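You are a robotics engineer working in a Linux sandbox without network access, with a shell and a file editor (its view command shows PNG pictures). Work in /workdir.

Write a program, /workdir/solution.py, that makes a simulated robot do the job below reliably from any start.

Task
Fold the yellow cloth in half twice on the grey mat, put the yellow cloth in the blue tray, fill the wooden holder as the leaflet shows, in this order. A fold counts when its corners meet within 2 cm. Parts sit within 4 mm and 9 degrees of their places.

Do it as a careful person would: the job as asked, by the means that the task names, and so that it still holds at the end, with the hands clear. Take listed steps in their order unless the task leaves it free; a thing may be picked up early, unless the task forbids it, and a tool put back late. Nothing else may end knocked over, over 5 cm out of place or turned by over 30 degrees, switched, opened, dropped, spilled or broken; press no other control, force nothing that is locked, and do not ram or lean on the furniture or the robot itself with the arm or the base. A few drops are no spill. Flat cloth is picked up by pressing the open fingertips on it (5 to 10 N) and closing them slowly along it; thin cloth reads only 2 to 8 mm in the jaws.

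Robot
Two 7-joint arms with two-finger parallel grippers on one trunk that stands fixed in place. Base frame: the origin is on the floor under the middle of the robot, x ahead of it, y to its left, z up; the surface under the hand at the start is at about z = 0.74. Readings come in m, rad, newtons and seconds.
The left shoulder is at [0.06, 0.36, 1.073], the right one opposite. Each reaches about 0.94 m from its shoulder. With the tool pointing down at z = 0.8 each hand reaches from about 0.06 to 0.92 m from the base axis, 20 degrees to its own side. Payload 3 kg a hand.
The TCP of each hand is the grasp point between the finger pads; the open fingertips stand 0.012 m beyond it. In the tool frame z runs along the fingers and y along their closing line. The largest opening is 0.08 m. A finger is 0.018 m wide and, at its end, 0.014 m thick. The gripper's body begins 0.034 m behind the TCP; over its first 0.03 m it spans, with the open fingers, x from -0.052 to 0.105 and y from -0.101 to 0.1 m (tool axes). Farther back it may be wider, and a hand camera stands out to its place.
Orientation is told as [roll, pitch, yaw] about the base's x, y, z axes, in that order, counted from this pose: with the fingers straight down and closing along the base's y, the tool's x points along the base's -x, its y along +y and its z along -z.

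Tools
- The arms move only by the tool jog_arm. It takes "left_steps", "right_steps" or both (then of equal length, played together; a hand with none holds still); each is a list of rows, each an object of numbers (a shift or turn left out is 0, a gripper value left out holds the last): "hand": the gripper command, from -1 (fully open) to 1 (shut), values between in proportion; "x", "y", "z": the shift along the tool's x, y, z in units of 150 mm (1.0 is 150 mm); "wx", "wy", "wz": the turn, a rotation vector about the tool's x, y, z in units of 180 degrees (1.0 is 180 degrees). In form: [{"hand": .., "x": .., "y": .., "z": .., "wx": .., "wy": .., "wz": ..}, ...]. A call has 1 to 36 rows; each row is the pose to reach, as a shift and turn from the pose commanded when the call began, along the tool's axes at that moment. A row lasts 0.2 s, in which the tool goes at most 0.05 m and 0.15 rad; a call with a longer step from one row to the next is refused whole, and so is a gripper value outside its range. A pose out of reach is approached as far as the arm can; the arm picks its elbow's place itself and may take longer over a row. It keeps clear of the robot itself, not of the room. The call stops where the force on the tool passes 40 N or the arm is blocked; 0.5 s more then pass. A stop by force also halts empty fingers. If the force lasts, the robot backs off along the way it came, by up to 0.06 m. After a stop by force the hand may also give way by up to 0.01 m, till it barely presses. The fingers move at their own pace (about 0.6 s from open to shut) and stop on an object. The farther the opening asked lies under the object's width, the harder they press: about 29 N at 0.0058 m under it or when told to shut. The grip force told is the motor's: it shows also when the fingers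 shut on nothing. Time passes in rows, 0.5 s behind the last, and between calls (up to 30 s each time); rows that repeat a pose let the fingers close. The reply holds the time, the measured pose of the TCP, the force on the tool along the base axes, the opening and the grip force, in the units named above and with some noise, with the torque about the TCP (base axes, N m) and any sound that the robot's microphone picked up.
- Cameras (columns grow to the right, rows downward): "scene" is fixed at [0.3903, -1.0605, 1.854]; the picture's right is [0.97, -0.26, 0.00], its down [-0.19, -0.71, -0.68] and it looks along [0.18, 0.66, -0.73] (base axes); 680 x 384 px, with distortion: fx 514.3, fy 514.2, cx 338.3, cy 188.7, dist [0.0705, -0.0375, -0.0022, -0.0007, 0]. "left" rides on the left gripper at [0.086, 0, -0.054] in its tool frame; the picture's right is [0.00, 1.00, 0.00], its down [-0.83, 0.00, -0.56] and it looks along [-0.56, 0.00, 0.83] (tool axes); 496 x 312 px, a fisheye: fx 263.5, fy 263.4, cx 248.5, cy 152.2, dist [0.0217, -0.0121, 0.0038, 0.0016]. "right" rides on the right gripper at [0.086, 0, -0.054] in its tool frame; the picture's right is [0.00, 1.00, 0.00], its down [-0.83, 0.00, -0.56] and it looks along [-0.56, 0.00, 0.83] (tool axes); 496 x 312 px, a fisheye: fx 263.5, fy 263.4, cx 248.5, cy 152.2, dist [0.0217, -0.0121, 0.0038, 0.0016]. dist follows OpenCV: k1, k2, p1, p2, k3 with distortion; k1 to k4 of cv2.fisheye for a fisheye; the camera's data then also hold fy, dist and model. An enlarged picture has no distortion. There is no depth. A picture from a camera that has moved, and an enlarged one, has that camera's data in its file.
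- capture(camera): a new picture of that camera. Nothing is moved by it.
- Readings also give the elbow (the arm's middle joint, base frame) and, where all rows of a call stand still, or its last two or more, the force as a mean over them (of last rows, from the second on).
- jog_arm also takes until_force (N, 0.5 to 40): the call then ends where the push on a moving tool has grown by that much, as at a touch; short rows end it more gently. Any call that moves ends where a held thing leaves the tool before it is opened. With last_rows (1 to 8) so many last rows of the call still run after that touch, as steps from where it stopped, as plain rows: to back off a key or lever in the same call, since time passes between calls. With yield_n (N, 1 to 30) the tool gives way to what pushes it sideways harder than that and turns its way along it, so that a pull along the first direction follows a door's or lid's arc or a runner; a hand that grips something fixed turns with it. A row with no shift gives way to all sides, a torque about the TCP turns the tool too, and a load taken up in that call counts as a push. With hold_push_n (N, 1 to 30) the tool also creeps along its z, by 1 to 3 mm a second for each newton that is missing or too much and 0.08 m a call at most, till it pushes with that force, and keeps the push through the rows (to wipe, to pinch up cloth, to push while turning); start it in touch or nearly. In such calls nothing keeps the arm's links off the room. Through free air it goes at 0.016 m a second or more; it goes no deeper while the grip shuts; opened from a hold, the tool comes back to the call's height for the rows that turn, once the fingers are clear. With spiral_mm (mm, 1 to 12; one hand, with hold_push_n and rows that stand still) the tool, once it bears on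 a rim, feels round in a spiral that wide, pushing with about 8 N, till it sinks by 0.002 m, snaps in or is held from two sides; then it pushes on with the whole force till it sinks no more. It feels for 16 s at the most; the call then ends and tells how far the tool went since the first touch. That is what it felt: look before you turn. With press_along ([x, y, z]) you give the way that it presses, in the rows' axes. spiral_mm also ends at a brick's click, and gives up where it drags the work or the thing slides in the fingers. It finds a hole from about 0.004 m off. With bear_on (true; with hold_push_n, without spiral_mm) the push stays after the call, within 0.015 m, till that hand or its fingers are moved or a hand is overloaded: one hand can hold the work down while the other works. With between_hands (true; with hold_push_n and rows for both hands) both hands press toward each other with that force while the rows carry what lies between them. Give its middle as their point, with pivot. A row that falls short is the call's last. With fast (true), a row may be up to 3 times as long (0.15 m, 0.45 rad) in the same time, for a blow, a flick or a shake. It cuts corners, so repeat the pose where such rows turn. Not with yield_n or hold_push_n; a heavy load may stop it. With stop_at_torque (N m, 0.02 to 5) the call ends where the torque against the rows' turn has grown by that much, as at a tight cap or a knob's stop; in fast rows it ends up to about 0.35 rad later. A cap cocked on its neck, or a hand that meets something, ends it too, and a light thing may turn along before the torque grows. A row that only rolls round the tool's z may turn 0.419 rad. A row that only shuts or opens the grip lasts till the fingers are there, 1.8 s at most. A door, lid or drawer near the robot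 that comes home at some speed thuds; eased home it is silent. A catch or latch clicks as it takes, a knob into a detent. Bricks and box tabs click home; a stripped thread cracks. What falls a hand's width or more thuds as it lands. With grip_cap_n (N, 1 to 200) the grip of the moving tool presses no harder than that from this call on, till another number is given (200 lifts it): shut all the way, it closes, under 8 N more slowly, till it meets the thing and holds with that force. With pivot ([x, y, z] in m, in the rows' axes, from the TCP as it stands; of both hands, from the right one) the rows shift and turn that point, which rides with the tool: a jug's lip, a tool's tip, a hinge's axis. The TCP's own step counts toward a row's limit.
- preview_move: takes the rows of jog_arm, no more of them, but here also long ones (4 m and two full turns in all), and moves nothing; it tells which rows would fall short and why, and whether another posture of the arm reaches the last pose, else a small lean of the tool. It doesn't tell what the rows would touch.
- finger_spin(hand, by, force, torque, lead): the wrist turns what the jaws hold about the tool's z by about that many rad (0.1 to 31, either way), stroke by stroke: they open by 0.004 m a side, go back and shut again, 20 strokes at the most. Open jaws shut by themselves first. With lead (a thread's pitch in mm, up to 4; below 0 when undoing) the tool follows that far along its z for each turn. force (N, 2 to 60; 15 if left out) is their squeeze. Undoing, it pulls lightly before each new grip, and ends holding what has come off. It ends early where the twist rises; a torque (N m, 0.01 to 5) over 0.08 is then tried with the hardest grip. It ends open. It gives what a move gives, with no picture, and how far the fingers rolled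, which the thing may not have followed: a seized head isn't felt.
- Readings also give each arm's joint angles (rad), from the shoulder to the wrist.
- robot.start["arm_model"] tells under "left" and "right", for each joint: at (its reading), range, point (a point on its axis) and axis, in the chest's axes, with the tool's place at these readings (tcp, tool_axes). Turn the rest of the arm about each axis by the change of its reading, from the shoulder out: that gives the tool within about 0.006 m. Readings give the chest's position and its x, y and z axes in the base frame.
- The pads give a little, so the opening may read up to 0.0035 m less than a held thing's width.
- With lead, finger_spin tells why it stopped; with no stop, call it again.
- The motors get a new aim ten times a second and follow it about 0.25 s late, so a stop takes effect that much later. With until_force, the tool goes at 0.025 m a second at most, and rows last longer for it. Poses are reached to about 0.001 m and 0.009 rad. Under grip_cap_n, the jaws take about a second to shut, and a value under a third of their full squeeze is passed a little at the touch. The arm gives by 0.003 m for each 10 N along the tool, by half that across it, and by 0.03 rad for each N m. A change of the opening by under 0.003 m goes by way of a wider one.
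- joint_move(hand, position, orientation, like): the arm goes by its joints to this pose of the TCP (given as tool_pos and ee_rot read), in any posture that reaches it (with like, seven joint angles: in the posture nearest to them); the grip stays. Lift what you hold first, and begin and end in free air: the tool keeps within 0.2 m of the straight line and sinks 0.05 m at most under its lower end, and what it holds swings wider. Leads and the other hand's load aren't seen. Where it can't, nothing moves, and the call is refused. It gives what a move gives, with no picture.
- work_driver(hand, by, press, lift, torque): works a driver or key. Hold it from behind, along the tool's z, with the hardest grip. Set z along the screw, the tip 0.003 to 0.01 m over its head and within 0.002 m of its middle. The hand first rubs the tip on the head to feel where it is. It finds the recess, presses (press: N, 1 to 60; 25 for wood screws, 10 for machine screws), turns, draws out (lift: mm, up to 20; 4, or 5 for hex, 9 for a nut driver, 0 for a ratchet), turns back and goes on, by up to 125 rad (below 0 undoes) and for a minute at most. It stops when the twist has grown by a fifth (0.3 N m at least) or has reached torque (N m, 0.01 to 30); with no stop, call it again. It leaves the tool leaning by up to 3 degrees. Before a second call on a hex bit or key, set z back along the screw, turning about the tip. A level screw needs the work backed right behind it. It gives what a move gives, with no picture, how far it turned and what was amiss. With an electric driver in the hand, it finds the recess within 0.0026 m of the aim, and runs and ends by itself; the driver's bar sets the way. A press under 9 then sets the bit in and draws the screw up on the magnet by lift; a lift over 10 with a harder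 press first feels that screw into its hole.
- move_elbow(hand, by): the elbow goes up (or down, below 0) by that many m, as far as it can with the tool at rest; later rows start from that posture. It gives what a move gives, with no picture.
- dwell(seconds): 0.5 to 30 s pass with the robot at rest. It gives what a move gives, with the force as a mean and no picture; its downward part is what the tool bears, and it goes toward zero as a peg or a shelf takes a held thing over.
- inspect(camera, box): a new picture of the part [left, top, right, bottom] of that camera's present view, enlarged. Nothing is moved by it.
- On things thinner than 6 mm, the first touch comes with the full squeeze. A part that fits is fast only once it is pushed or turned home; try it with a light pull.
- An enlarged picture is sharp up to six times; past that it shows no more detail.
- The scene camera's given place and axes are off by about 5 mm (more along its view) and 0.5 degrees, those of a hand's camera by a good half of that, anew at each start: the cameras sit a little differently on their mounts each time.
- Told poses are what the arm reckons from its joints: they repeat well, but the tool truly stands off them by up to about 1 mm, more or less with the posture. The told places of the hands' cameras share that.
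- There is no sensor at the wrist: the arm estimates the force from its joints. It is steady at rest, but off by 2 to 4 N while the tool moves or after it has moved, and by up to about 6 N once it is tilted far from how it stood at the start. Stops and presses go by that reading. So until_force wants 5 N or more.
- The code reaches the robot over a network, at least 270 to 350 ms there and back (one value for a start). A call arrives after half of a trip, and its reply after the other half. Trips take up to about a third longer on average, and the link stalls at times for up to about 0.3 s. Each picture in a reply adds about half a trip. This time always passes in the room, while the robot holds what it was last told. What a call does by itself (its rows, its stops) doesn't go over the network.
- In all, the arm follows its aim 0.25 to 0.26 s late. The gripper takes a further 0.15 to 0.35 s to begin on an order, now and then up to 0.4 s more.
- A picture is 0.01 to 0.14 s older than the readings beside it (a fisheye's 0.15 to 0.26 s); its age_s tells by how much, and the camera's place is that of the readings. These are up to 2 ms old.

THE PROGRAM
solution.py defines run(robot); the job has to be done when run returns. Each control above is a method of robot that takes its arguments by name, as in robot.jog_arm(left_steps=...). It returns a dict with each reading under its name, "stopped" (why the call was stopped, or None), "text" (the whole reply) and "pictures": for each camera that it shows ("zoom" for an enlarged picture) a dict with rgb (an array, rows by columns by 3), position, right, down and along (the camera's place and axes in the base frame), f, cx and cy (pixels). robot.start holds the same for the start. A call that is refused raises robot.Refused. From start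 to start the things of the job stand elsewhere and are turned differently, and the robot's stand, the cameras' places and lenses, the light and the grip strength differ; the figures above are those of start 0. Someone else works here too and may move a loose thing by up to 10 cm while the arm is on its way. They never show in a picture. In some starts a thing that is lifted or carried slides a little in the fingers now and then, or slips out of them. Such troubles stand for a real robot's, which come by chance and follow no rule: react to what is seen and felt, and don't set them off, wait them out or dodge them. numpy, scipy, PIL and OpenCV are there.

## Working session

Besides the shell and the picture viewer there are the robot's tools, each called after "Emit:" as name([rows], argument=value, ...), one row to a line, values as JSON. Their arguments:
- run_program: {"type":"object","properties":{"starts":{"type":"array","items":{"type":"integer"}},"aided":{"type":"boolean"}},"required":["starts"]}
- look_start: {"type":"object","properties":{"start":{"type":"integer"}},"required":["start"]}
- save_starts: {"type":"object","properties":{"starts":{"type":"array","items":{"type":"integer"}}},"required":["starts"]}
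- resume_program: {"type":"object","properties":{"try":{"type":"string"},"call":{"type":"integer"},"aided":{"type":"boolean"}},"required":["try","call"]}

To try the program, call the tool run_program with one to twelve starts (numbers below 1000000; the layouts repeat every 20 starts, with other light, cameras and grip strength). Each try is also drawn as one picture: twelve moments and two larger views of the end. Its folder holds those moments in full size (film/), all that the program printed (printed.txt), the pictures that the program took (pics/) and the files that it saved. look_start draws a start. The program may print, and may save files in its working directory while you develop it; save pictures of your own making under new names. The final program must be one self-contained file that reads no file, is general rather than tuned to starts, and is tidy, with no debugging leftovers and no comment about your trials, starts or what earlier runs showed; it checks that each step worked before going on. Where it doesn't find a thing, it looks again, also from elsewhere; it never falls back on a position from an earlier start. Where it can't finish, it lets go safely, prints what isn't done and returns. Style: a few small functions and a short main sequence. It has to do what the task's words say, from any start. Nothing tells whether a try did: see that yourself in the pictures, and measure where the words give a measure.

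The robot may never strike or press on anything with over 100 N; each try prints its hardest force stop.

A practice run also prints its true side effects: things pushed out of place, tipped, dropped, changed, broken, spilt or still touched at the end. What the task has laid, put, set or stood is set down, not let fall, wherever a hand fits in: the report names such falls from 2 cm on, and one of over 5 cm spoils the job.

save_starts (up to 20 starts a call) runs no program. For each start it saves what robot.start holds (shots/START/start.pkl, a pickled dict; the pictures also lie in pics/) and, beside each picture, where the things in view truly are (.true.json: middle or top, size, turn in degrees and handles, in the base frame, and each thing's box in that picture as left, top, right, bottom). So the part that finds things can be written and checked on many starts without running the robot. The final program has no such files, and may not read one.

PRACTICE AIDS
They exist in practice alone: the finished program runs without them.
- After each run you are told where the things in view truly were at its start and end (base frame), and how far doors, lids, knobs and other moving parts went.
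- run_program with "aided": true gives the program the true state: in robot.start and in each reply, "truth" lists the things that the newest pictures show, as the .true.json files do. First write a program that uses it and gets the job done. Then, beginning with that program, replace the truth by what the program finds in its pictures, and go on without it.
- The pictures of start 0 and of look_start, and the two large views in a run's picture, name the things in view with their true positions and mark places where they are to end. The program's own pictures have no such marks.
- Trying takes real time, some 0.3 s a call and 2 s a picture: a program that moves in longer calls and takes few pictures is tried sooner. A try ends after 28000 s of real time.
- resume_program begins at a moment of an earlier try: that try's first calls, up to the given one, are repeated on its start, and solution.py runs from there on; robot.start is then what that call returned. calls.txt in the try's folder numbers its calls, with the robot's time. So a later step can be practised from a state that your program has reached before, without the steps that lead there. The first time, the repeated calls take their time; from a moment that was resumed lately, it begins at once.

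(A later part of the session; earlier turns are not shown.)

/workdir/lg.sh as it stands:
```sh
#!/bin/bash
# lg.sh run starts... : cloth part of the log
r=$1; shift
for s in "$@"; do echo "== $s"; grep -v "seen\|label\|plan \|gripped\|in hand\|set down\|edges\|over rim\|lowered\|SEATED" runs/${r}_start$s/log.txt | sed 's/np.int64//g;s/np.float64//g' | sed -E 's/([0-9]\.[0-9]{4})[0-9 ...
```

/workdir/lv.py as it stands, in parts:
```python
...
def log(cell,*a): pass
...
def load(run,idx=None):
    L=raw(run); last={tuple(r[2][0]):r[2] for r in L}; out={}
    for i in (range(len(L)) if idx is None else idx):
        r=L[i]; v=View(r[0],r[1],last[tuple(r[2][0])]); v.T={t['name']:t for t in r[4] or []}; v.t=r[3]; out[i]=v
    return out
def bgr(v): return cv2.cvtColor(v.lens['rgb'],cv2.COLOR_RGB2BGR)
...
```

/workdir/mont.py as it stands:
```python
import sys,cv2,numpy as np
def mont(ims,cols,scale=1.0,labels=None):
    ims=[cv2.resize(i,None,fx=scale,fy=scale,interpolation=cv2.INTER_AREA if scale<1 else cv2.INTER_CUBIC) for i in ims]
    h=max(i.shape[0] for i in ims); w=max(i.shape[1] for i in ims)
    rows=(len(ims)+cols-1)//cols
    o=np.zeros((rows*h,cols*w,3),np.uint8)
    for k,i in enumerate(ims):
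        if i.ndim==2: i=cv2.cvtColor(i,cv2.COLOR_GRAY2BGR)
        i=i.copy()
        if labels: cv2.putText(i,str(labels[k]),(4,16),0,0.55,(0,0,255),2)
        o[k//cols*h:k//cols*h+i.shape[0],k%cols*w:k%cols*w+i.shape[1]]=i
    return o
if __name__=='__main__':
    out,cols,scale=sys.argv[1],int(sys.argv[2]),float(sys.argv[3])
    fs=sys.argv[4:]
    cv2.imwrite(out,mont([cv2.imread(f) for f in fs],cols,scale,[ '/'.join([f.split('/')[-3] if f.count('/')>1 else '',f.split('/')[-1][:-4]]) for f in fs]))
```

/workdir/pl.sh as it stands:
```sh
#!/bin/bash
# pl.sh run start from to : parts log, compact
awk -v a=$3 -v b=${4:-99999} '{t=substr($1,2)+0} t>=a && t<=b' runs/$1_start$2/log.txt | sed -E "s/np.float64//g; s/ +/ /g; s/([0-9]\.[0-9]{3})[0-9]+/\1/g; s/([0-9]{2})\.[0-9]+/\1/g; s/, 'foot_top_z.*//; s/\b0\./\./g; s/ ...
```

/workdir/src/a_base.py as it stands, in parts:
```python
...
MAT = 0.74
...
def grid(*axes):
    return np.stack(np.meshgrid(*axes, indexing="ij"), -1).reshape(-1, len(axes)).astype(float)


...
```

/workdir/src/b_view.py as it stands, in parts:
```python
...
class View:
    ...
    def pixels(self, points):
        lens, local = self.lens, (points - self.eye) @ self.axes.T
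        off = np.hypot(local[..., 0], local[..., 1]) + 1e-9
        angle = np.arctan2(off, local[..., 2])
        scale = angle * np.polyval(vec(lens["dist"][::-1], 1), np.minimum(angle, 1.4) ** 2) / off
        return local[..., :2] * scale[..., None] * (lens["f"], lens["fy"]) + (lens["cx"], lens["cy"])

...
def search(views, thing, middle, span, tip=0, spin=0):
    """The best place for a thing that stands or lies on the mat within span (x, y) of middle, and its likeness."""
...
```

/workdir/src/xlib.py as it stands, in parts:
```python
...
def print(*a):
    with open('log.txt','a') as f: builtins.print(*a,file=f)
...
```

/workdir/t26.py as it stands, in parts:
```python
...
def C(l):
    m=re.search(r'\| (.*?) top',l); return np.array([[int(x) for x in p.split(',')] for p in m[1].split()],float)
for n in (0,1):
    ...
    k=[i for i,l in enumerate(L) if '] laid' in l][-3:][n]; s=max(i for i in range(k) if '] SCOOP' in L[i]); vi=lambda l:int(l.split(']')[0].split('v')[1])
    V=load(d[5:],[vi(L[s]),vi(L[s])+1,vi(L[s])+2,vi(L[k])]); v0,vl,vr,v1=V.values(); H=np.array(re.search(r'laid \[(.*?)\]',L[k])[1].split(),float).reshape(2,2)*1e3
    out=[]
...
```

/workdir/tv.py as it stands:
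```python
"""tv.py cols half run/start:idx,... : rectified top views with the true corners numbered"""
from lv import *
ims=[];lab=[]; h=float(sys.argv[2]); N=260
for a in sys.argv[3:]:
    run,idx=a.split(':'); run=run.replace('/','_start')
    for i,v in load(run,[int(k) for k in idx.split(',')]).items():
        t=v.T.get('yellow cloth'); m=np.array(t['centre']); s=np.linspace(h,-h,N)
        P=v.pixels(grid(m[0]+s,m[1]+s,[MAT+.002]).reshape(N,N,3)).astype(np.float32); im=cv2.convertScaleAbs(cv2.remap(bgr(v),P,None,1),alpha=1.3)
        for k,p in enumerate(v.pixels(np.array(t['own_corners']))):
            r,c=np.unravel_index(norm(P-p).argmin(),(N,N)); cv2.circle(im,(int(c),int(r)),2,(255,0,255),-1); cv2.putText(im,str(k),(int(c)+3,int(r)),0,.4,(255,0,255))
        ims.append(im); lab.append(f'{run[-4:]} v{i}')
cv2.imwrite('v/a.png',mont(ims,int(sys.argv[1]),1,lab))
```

View /workdir/v/a.png

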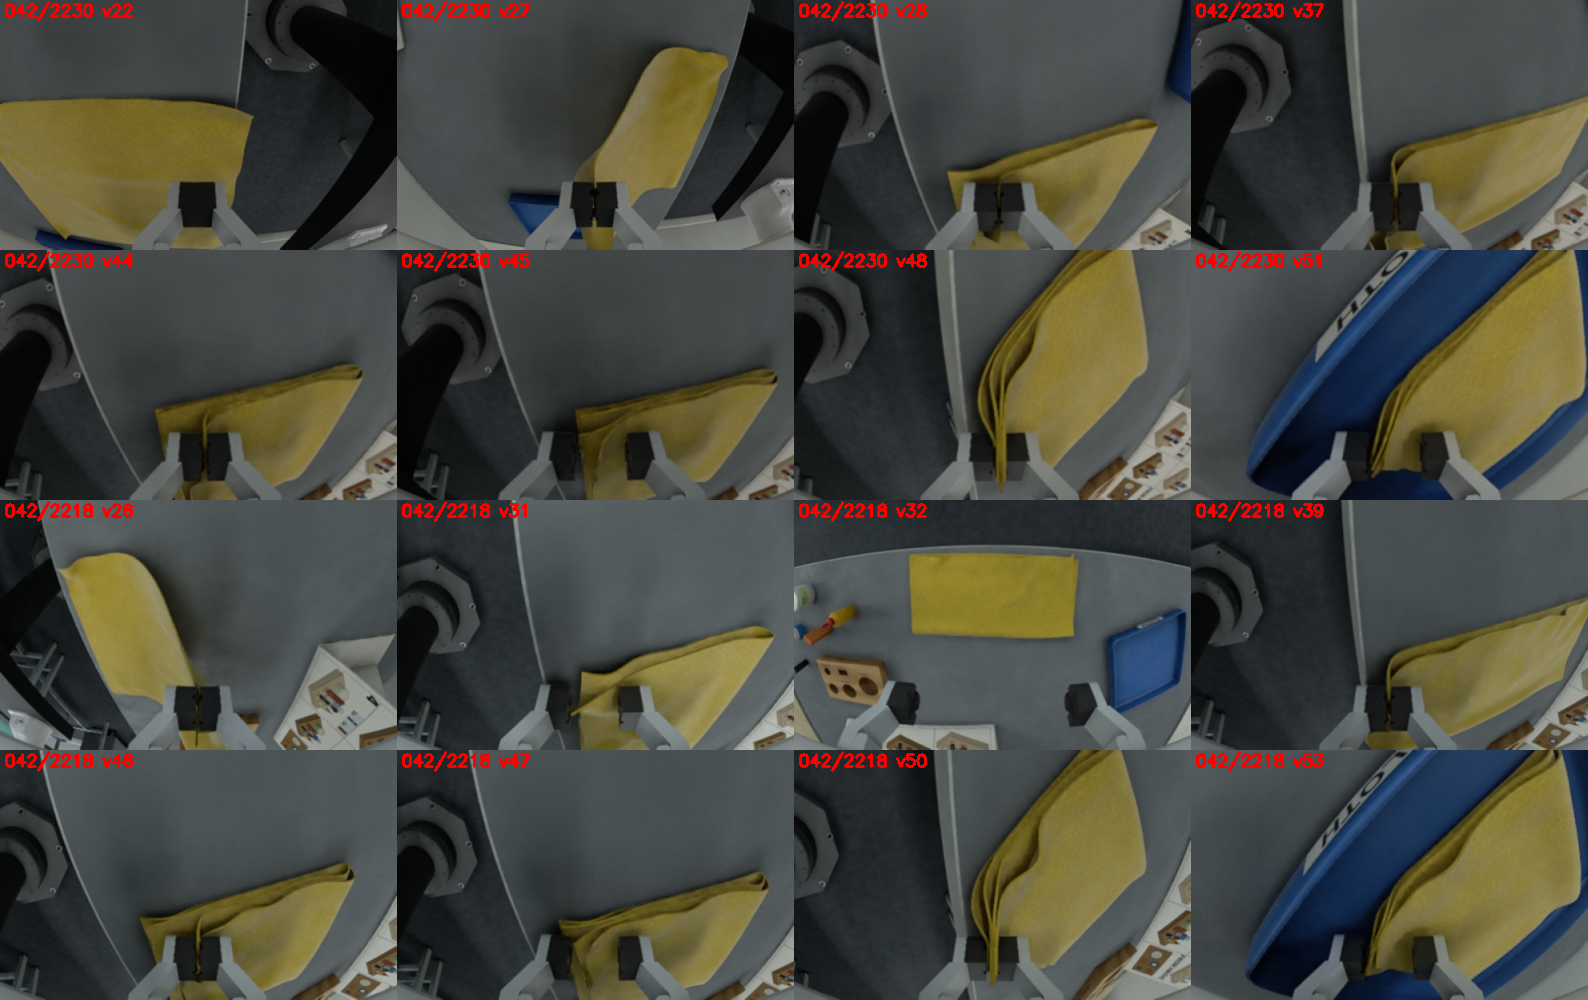

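```bash
cd /workdir && W=330 ./lg.sh 042 2230 | awk '{t=substr($1,2)+0} t>=112 && t<=150' | sed 's/stopped in //; s/the force on the tool passed its limit at//; s/(the readings.*//' | cut -c1-150; W=420 ./lg.sh 042 2213 | grep -v "drawn\|joints\|pressed\|slid\|UNW" | awk '{t=substr($1,2)+0} t>=110 && t<=302 || /SCOOP/' | sed -E 's/ +/ /g; s/\b0\././g' | cut -c1-330
```

```text
[114 v14] LOOK [0.308 0.297] 0.0815 | 414,213,1 455,-73,12 734,-42,16 702,223,16 top 23 open 0.91 d 267 281 409
[114 v14] STEP fold
[126 v16] STOP row 4 (left hand):  40 N 
[126 v16] pressed [(0.0038), (0.0028)] [0.246, 0.412, 0.124, 2.606, 0.061, 0.093, -1.136]
[128 v18] slid 0.0345 | 414,213,1 455,-74,11 734,-42,16 702,224,16 top 23 open 0.92 d 268 281 409
[136 v18] STOP row 5 (left hand):  40 N 
[136 v18] pressed [(0.0025), (0.0029)] [0.215, 0.421, 0.141, 2.594, 0.047, 0.103, -1.143]
[138 v20] slid 0.033 | 414,213,1 455,-74,10 734,-42,16 702,224,16 top 23 open 0.92 d 268 281 409
[150 v20] pressed [(0.0041), (0.0022)] [0.147, 0.354, 0.18, 2.641, -0.021, 0.332, -1.223]
[118 v14] LOOK [.274 .288] .0696 | 573,148,1 631,-89,7 833,-87,5 819,198,5 top 26 open .78 d 202 244 350
[118 v14] STEP spread
[134 v16] PINCH [.0031, .0046] | 606,152,38 663,-87,46 827,-83,1 812,200,5 top 56 open .69 d 170 214 326
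[142 v16] STOP stopped in row 19 (left hand): the held thing left the tool; the commanded pose is now the measured one
[142 v16] TROUBLE the cloth is not in the fingers
[149 v16] span 0 | 629,91,183 649,52,416 684,73,152 637,79,46 top 427 open .15 d 66 116 371
[168 v21] LAG [[.011, .001, -.022, .105, 1.645, .86]] ['right hand out of reach, approached as far as the arm can: row 12 (row 12: the arm is stretched; short by .025 m and .035 rad)'] {'right': array([ .8347, .055 , .77 , 90. , 19.393 , 15.3881, . ])} [[.387, 1.477, .318, .515, -.271, .778, -1.058]]
[169 v21] SHORT [[.011, .001, -.022, .09, 1.761, .858]]
[179 v22] LOOK [.332 .135] .0273 | 739,127,1 835,70,6 758,57,1 526,63,0 top 54 open .32 d 73 78 309
[179 v22] STEP gather
[194 v22] LAG [[.0, -.001, .004, -.026, -.345, .286]] [] {'left': array([ .5998, .0522, .795 , -89.9084, 1.7216, -6.8738, . ])} [[.183, .656, .312, 1.991, -.213, .44, -.955]]
[196 v22] PINCH [.0026] | 739,127,1 834,76,6 758,57,1 563,64,13 top 61 open .29 d 73 78 271
[204 v22] span 0 | 683,100,220 708,54,93 616,60,224 610,65,381 top 432 open .16 d 78 137 304
[224 v24] LOOK [.251 .223] .0395 | 661,63,1 620,67,4 669,33,11 785,54,29 top 51 open .43 d 33 41 167
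[224 v24] STEP spread
[240 v26] LAG [[-.001, -.001, .003, -.057, -.007, -.002], [.001, .001, .004, -.003, .057, .001]] [] {'left': array([ .713 , .1374, .7957, -88.4883, 1.6662, -6.9493, . ]), 'right': array([ .7129, -.0403, .7945, 91.2741, 1.7297, 6.8596, . ])} [[.079, .806, .258, 1.669, -.131, .627, -1.185], [.188, .915, .307, 1.489, -.22, .702, -1
[242 v26] PINCH [.0029, .0023] | 680,79,24 645,67,18 712,22,75 848,87,22 top 75 open .38 d 37 83 204
[249 v26] span .2177 | 632,109,309 624,57,251 652,17,355 673,64,134 top 377 open .15 d 78 105 227
[278 v29] LOOK [.241 .26 ] .0392 | 808,95,16 752,58,17 880,14,9 653,62,1 top 46 open .41 d 67 100 232
[278 v29] STEP spread
[284 v29] LAG [[.04, .02, -.096, -22.28, 1.011, -.297], [.007, .042, -.094, -7.761, .96, .465]] ['left hand out of reach, approached as far as the arm can: row 20 (row 20: the arm is stretched; short by .005 m and .035 rad)'] {'left': array([ .8567, .185 , .822 , -147.8043, -5.9236, -3.7297, .08 ]), 'right': array([ .6542, .0575
[285 v29] SHORT [[.04, .019, -.096, -22.388, 1.098, -.35], [.008, .041, -.094, -7.882, 1.04, .367]]
[285 v29] TROUBLE a hand did not get to where it was sent
[294 v30] LOOK [.235 .256] .038 | 808,95,16 752,58,17 880,14,9 653,62,1 top 46 open .41 d 67 100 232
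[294 v30] STEP spread
[300 v30] LAG [[.036, .029, -.102, -29.813, 1.787, -.643], [.008, .056, -.099, -10.365, .962, .832]] ['left hand out of reach, approached as far as the arm can: row 19 (row 19: the arm is stretched; short by .007 m and .052 rad)'] {'left': array([ .8492, .1865, .822 , -146.8215, -5.8588, -3.8307, .08 ]), 'right': array([ .6542, 
[301 v30] SHORT [[.036, .029, -.103, -29.928, 1.78, -.628], [.008, .057, -.099, -10.365, .962, .832]]
[301 v30] TROUBLE a hand did not get to where it was sent
[762 v76] SCOOP [.0017, .0021] | 818,201,5 538,188,23 533,-88,37 778,-47,6 top 37 open .96 d 250 251 407
[852 v90] SCOOP [.0026, .0026] | 817,134,1 808,118,10 537,123,30 536,122,30 top 30 open .5 d 1 20 283
[919 v101] SCOOP [.0049] | 525,53,46 535,56,23 528,54,47 527,52,45 top 47 open .25 d 2 3 25
```

```bash
cd /workdir && W=130 ./lg.sh 042 2219 | grep -v "drawn\|joints\|pressed\|slid\|UNW" | awk '{t=substr($1,2)+0} t<=270'; python3 tv.py 6 .2 042/2213:14,22,24,29,42,47 042/2219:9,13,18,24,33 042/2200:17
```

```text
== 2219
[61 v8] edge felt 0.4760 0.0038
[68 v9] LOOK [0.22  0.199] 0.0271 | 673,147,1 726,101,1 581,62,1 579,250,2 top 59 open 0.31 d 70 125 209
[68 v9] STEP spread
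[83 v11] LAG [[-0.0, -0.0, 0.003, -0.001, -0.002, 0.115], [-0.0, 0.002, 0.004, 0.107, 0.099, 0.063]] [] {'left': array([  0.608 , 
[84 v11] PINCH [0.0006, 0.0029] | 673,146,1 726,101,1 623,43,41 597,257,2 top 58 open 0.3 d 70 121 219
[84 v11] TROUBLE the cloth is not in the fingers
[94 v11] span 0 | 655,146,57 605,119,157 608,86,410 588,112,182 top 424 open 0.12 d 31 115 361
[114 v13] LOOK [0.317 0.152] 0.0266 | 496,138,1 534,145,31 807,95,1 553,170,30 top 36 open 0.32 d 31 49 314
[114 v13] STEP spread
[131 v15] LAG [[-0.0, -0.001, 0.002, -0.061, -0.062, 0.016], [-0.002, 0.002, 0.003, -0.001, 0.015, 0.055]] [] {'left': array([   0
[132 v15] PINCH [0.0029, 0.0026] | 529,119,40 546,160,38 810,99,2 578,193,82 top 82 open 0.28 d 44 64 284
[140 v15] span 0.2024 | 575,19,350 580,26,202 672,184,102 614,206,382 top 382 open 0.18 d 148 194 313
[160 v18] LOOK [0.286 0.257] 0.0474 | 771,24,5 711,-28,1 545,204,1 819,218,8 top 36 open 0.52 d 79 200 289
[160 v18] STEP spread
[175 v20] LAG [[-0.0, -0.001, 0.003, -0.007, -0.094, -0.066], [0.001, 0.001, 0.005, 0.002, 0.066, -0.093]] [] {'left': array([  0.
[176 v20] PINCH [0.0026, 0.0] | 779,27,2 727,-11,1 583,231,38 819,218,8 top 55 open 0.44 d 64 195 285
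[176 v20] TROUBLE the cloth is not in the fingers
[186 v20] span 0 | 675,73,66 558,27,164 600,142,407 554,60,173 top 420 open 0.11 d 34 159 356
[210 v24] LOOK [0.122 0.301] 0.0247 | 524,55,26 590,41,5 778,143,3 600,67,16 top 34 open 0.28 d 30 71 270
[210 v24] STEP gather
[226 v24] PINCH [0.0026] | 556,78,54 605,42,48 775,143,3 603,67,38 top 61 open 0.25 d 27 51 234
[232 v24] span 0 | 575,112,419 643,207,202 658,131,76 561,184,214 top 425 open 0.12 d 86 148 353
[255 v28] LOOK [0.295 0.143] 0.0285 | 735,109,38 623,190,4 517,133,1 597,188,4 top 38 open 0.33 d 26 97 222
[255 v28] STEP spread
```

View /workdir/v/a.png

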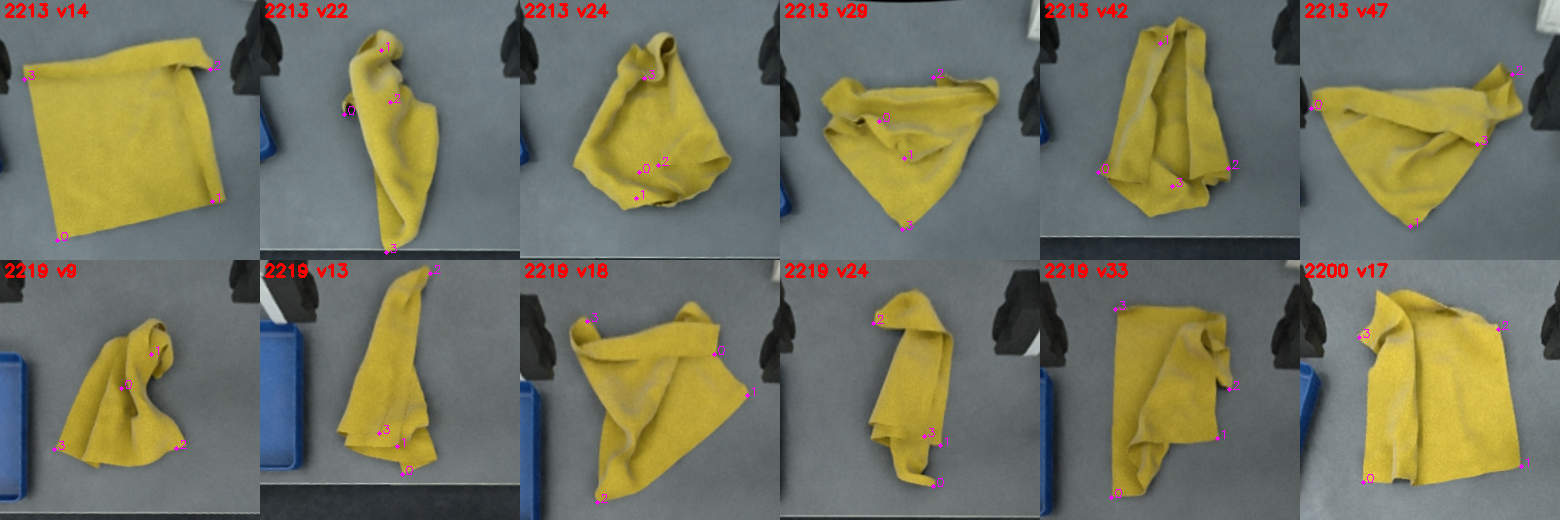

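```bash
cd /workdir && for s in 2200 2214 2216 2217 2230; do grep pressed runs/042_start$s/log.txt | sed 's/np.float64//g; s/[(),]//g; s/\]//g; s/\[//g' | awk '{printf "z%s j5 %s j6 %s | ", $4*1000, $(NF-2), $(NF-1)}'; echo; done; W=150 ./lg.sh 042 2213 | grep -v "joints\|pressed\|UNW" | awk '{t=substr($1,2)+0} t>=895 && t<=960'; grep -h "SCOOP \[0.00..\]\|slid -0.0[12]" runs/042_start22{00,04,07,12,14,15}/log.txt | sed 's/np.float64//g' | grep "open 0.2" | cut -c1-110; grep -h -A1 "STOP.*sank\|SPIRAL" runs/042*/log.txt | grep SPIRAL | sed -E 's/ +/ /g' | cut -c1-60
```

```text
z2.5 j5 -0.101 j6 0.098 | z2.5 j5 -0.511 j6 0.545 | z3.4 j5 -0.55 j6 0.176 | z5 j5 -0.033 j6 0.286 | 
z2 j5 -0.295 j6 0.127 | z2.2 j5 -0.757 j6 0.663 | z3.1 j5 -0.833 j6 0.278 | z4.5 j5 -0.066 j6 0.33 | 
z2.2 j5 -0.225 j6 0.138 | z2.1 j5 -0.686 j6 0.667 | z3.3 j5 -0.724 j6 0.271 | z4.5 j5 -0.112 j6 0.374 | 
z2.3 j5 -0.342 j6 0.14 | z2 j5 -0.705 j6 0.654 | z3 j5 -0.737 j6 0.278 | z4.8 j5 -0.084 j6 0.339 | 
z3.8 j5 0.061 j6 0.093 | z2.5 j5 0.047 j6 0.103 | z4.1 j5 -0.021 j6 0.332 | z2.4 j5 -0.11 j6 0.386 | z3.4 j5 -0.028 j6 0.154 | z4.6 j5 1.018 j6 0.433 | 
[905 v99] LAG [[0.002, 0.001, 0.004, -0.287, 0.286, 0.116]] [] {'left': array([0.5897, 0.0501, 0.812 , 0.    , 0.    , 0.    , 0.07  ])} [[-0.117, 0.7
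[907 v100] slid -0.0225 | 506,53,2 516,57,-8 512,52,9 511,51,4 top 17 open 0.27 d 5 6 18
[919 v101] SCOOP [0.0049] | 525,53,46 535,56,23 528,54,47 527,52,45 top 47 open 0.25 d 2 3 25
[938 v103] laid [0.701 0.28 ] | 708,297,47 708,304,23 707,300,47 708,298,45 top 47 open 0.25 d 2 3 25
[941 v104] opened | 702,281,35 702,288,13 701,284,36 704,283,34 top 36 open 0.26 d 3 3 23
[951 v105] LOOK [0.157 0.153] 0.0223 | 698,270,10 703,290,5 698,274,16 700,273,12 top 21 open 0.27 d 4 5 21
[956 v106] LOOK [0.151 0.149] 0.0214 | 698,270,10 703,290,5 698,274,16 700,273,12 top 21 open 0.27 d 4 5 21
[362 v51] slid -0.018 | 411,96,3 414,94,12 419,102,11 420,88,-1 top 20 open 0.27 d 9 10 18
[312 v42] slid -0.0195 | 559,123,0 562,123,10 560,124,6 560,116,3 top 19 open 0.27 d 5 6 10
[324 v43] SCOOP [0.0043] | 579,123,39 581,124,46 578,126,45 578,116,42 top 46 open 0.25 d 4 7 10
[314 v47] slid -0.018 | 512,137,0 519,135,15 517,139,11 510,129,3 top 21 open 0.27 d 6 9 17
[327 v48] SCOOP [0.0042] | 531,137,35 531,134,41 530,138,40 529,129,42 top 42 open 0.25 d 4 5 11
[351 v49] slid -0.0195 | 460,18,-1 471,-1,17 464,4,4 458,7,4 top 19 open 0.28 d 7 12 28
[364 v50] SCOOP [0.0047] | 481,18,37 482,-3,41 480,4,43 478,7,45 top 45 open 0.26 d 4 8 21
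[308 v46] slid -0.021 | 410,69,1 419,60,15 411,61,4 408,66,3 top 17 open 0.27 d 4 6 19
[321 v47] SCOOP [0.0041] | 429,69,38 430,58,40 428,61,43 427,65,44 top 44 open 0.25 d 4 5 11
[340 v49] slid -0.0195 | 464,16,1 472,26,13 461,22,8 458,24,1 top 27 open 0.26 d 8 10 19
[353 v50] SCOOP [0.0048] | 481,16,33 482,26,38 478,23,44 476,24,43 top 44 open 0.25 d 2 8 14
[546 v71] SPIRAL [ 0.0012 -0.0005 0.0001 -0.0049 -0.1153 -0.
[543 v72] SPIRAL [ 0.0013 -0.0002 -0.0001 0.0064 -0.0004 0.3
[1209 v137] SPIRAL [ 0.004 -0.0023 -0.0011 0.8188 -0.4019 0.
[519 v71] SPIRAL [-0.0001 -0.0017 -0.0007 -0.12 0.8628 0.534
[613 v74] SPIRAL [ 0.0055 -0.0019 -0.0013 0.1918 -1.1509 1.1
[554 v74] SPIRAL [ 0.0053 -0.0021 -0.001 -0.1959 -0.682 1.43
[531 v71] SPIRAL [ 0.0011 -0.0003 0. 0.0126 0.0571 -0.1105 0
[759 v91] SPIRAL [ 0.0009 -0.0018 -0.0003 -0.0914 -0.4009 -0
[528 v74] SPIRAL [-0.0005 -0.002 0.0003 0.3603 0.0001 -0.149
```

```bash
cd /workdir && for s in 2200 2204 2207 2212 2213 2214 2215 2216 2217 2218 2219 2230; do tac runs/042_start$s/log.txt | awk '/SEATED deb/{f=1} f{print} f&&/plan deb/{exit}' | tac | sed -E "s/np.float64//g; s/ +/ /g; s/\[ /[/g" | python3 -c "
import sys,re,numpy as np
o='$s'
V=lambda s:np.round(np.array(s.replace(',',' ').split(),float)[:3]*1e3,1).tolist()
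for l in sys.stdin:
    a=re.findall(r'\[([^\]]*)\]',l)
    if 'plan' in l: o+=' g'+a[1]
    if 'seen deb' in l or 'seen wood' in l: o+=' e('+a[-1]+')'
    if 'over rim' in l: o+=f' rim{V(a[2])[:2]}'
    if 'lowered' in l: o+=f' low{V(a[1])} tilt'+re.search(r'tilt.: (\d+)',l)[1]
print(o)"; done; W=120 ./pl.sh 042 2216 478 530 | grep -v "seen\|label"; W=120 ./pl.sh 042 2204 388 410 | grep -v "label"
```

```text
2200 g0. -24. 0.063 e(0.8 -0.6) e(-0.3 0.5) rim[0.8, -0.4] low[0.8, -0.2, -0.0] tilt0
2204 g0. 12. 0.071 e(1. -0.1) e(0.6 0.2) rim[-1.0, -1.3] low[0.5, 0.0, 22.0] tilt1
2207 g180. -24. 0.063 e(-0.7 0.5) e(-0.1 0.8) rim[0.6, -0.9] low[-0.1, -0.4, -0.2] tilt0
2212 g0. 12. 0.067 e(0.1 0.2) e(-0.5 -0. ) rim[-1.0, 0.1] low[-0.4, 0.3, 21.9] tilt0
2213 g0. -24. 0.063 e(-0.1 -0.3) e(-1.4 0.3) rim[1.0, -0.5] low[0.0, 0.2, 21.7] tilt0
2214 g0. 12. 0.067 e(-1.1 0.3) e(-0.7 -0.3) rim[1.3, 0.2] low[-0.5, 0.4, 21.5] tilt0
2215 g0. 12. 0.067 e(1.4 -0.1) e(1.1 -0.5) rim[-1.6, 0.3] low[0.4, 0.3, 0.0] tilt0
2216 g0. 0. 0.071 e(1.5 0.3) e(1. 0.1) rim[-2.5, -2.1] low[0.2, -0.3, 21.8] tilt2
2217 g180. 12. 0.067 e(-1.7 0.6) e(0.5 -0.5) rim[-2.0, -0.5] low[0.6, 0.3, 21.7] tilt1
2218 g0. 12. 0.067 e(1.1 -1. ) e(1. -0.9) rim[-1.3, -0.4] low[0.6, -0.3, 21.8] tilt1
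2219 g0. -12. 0.071 e(-0. 1.5) e(-1.1 1.8) rim[2.6, 0.1] low[0.5, -0.1, 21.5] tilt1
2230 g0. -12. 0.067 e(0.7 0. ) e(-0.7 1.5) rim[1.3, 0.3] low[0.1, 0.3, 22.1] tilt0
[487 v64] gripped .048 [ .000 -.000 .000 .065 -.018 -.078 -.068 ] {centre: [.653, -.476, .769], yaw: 14, tilt: 1
[490 v64] STOP stopped in row 8 (right hand): the held thing left the tool; the commanded pose is now the measured one
[490 v64] TROUBLE the jar slipped
[501 v65] plan jar 11 [ 60. -24. .054] [ .705 -.280 .775 -.104 0 0 ] [ .650 -.466 .794 162. 22 -7.416 .068 ] [ .705 -.28
[519 v66] gripped .048 [ .000 0 .000 -.422 -.072 .121 -.068 ] {centre: [.649, -.468, .769], yaw: 13, tilt: 1
[522 v66] STOP stopped in row 10 (right hand): the held thing left the tool; the commanded pose is now the measured one
[522 v66] TROUBLE the jar slipped
[395 v53] gripped .015 [-.000 .000 .000 .057 .317 -.356 -.036 ] {centre: [.683, -.397, .787], yaw: 44, tilt: 0
[397 v53] STOP stopped in row 7 (right hand): the held thing left the tool; the commanded pose is now the measured one
[397 v53] TROUBLE the oil slipped
[405 v54] seen oil [ .689 -.398 .787 0 0 0 ] .71 err [ .8 -. ]
[410 v55] seen oil [ .689 -.397 .787 0 0 0 ] .67 err [.3 .4]
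```

```bash
cd /workdir && cat > t27.py <<'E'
from lv import *
import re
ims=[];lab=[]; n=int(sys.argv[2])
for s in sys.argv[3:]:
    d=f'{sys.argv[1]}_start{s}'; L=open(f'runs/{d}/log.txt').readlines(); k=[i for i,l in enumerate(L) if '] laid' in l][-3:][n]; vi=int(L[k].split(']')[0].split('v')[1])
    H=np.array(re.search(r'laid \[(.*?)\]',L[k])[1].split(),float).reshape(2,2); m=H.mean(0); w=.1 if n else .18
    for v in load(d,[vi-2,vi-1]).values():
        P=grid(m[0]+np.linspace(.5*w,-.3*w,160),m[1]+np.linspace(w,-w,400),[MAT+.002]).reshape(160,400,3); im=cv2.remap(bgr(v),v.pixels(P).astype(np.float32),None,2)
        im=np.uint8((im*(200/np.percentile(im,99))).clip(0,255)); px=lambda p:(int((m[1]+w-p[1])*200/w),int((m[0]+.5*w-p[0])*200/w))
        cv2.line(im,px(H[0]),px(H[1]),(255,0,0),1)
        for c in np.array([[int(x) for x in p.split(',')] for p in re.search(r'\| (.*?) top',L[k-1])[1].split()])/1e3:
            if c[2]<.05: cv2.circle(im,px(c),2,(255,0,255),-1); cv2.putText(im,'%d'%(c[2]*1e3),px(c-(.008,0,0)),0,.35,(255,0,255))
        ims.append(im); lab.append(s)
cv2.imwrite('v/a.png',mont(ims,4,1,lab))
E
python3 t27.py 042 1 2215 2218 2200 2212 2217 2207 2204 2219; for s in 2215 2218 2212; do grep "drawn\|laid" runs/042_start$s/log.txt | tail -4 | head -3| cut -c1-130; done
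```

```text
[304 v43] drawn 0.0044999999999999485 | 496,82,1 671,79,188 670,82,194 500,92,1 top 194 open 0.32 d 7 11 260
[306 v45] drawn -0.007500000000000062 | 508,82,1 670,79,199 669,82,205 513,91,1 top 205 open 0.29 d 7 10 260
[314 v46] laid [ 0.511  0.083  0.504 -0.037] | 505,81,1 530,81,24 527,84,30 507,92,5 top 30 open 0.26 d 7 12 37
[305 v43] drawn 0.0030000000000000027 | 544,218,1 721,203,184 720,205,187 545,217,6 top 187 open 0.31 d 4 5 256
[308 v45] drawn -0.007500000000000062 | 553,218,1 721,202,193 720,203,196 555,217,6 top 196 open 0.3 d 3 5 257
[316 v46] laid [0.557 0.204 0.55  0.083] | 552,217,1 574,204,26 573,206,29 553,216,7 top 29 open 0.27 d 4 6 37
[313 v43] drawn 0.008999999999999952 | 501,87,1 671,60,192 670,72,187 493,80,5 top 192 open 0.32 d 11 13 259
[315 v45] drawn -0.007500000000000062 | 512,87,1 670,61,205 670,73,201 504,80,5 top 205 open 0.29 d 11 13 261
[323 v46] laid [ 0.506  0.071  0.502 -0.051] | 513,87,1 522,60,29 523,72,25 505,81,3 top 29 open 0.26 d 10 13 40
```

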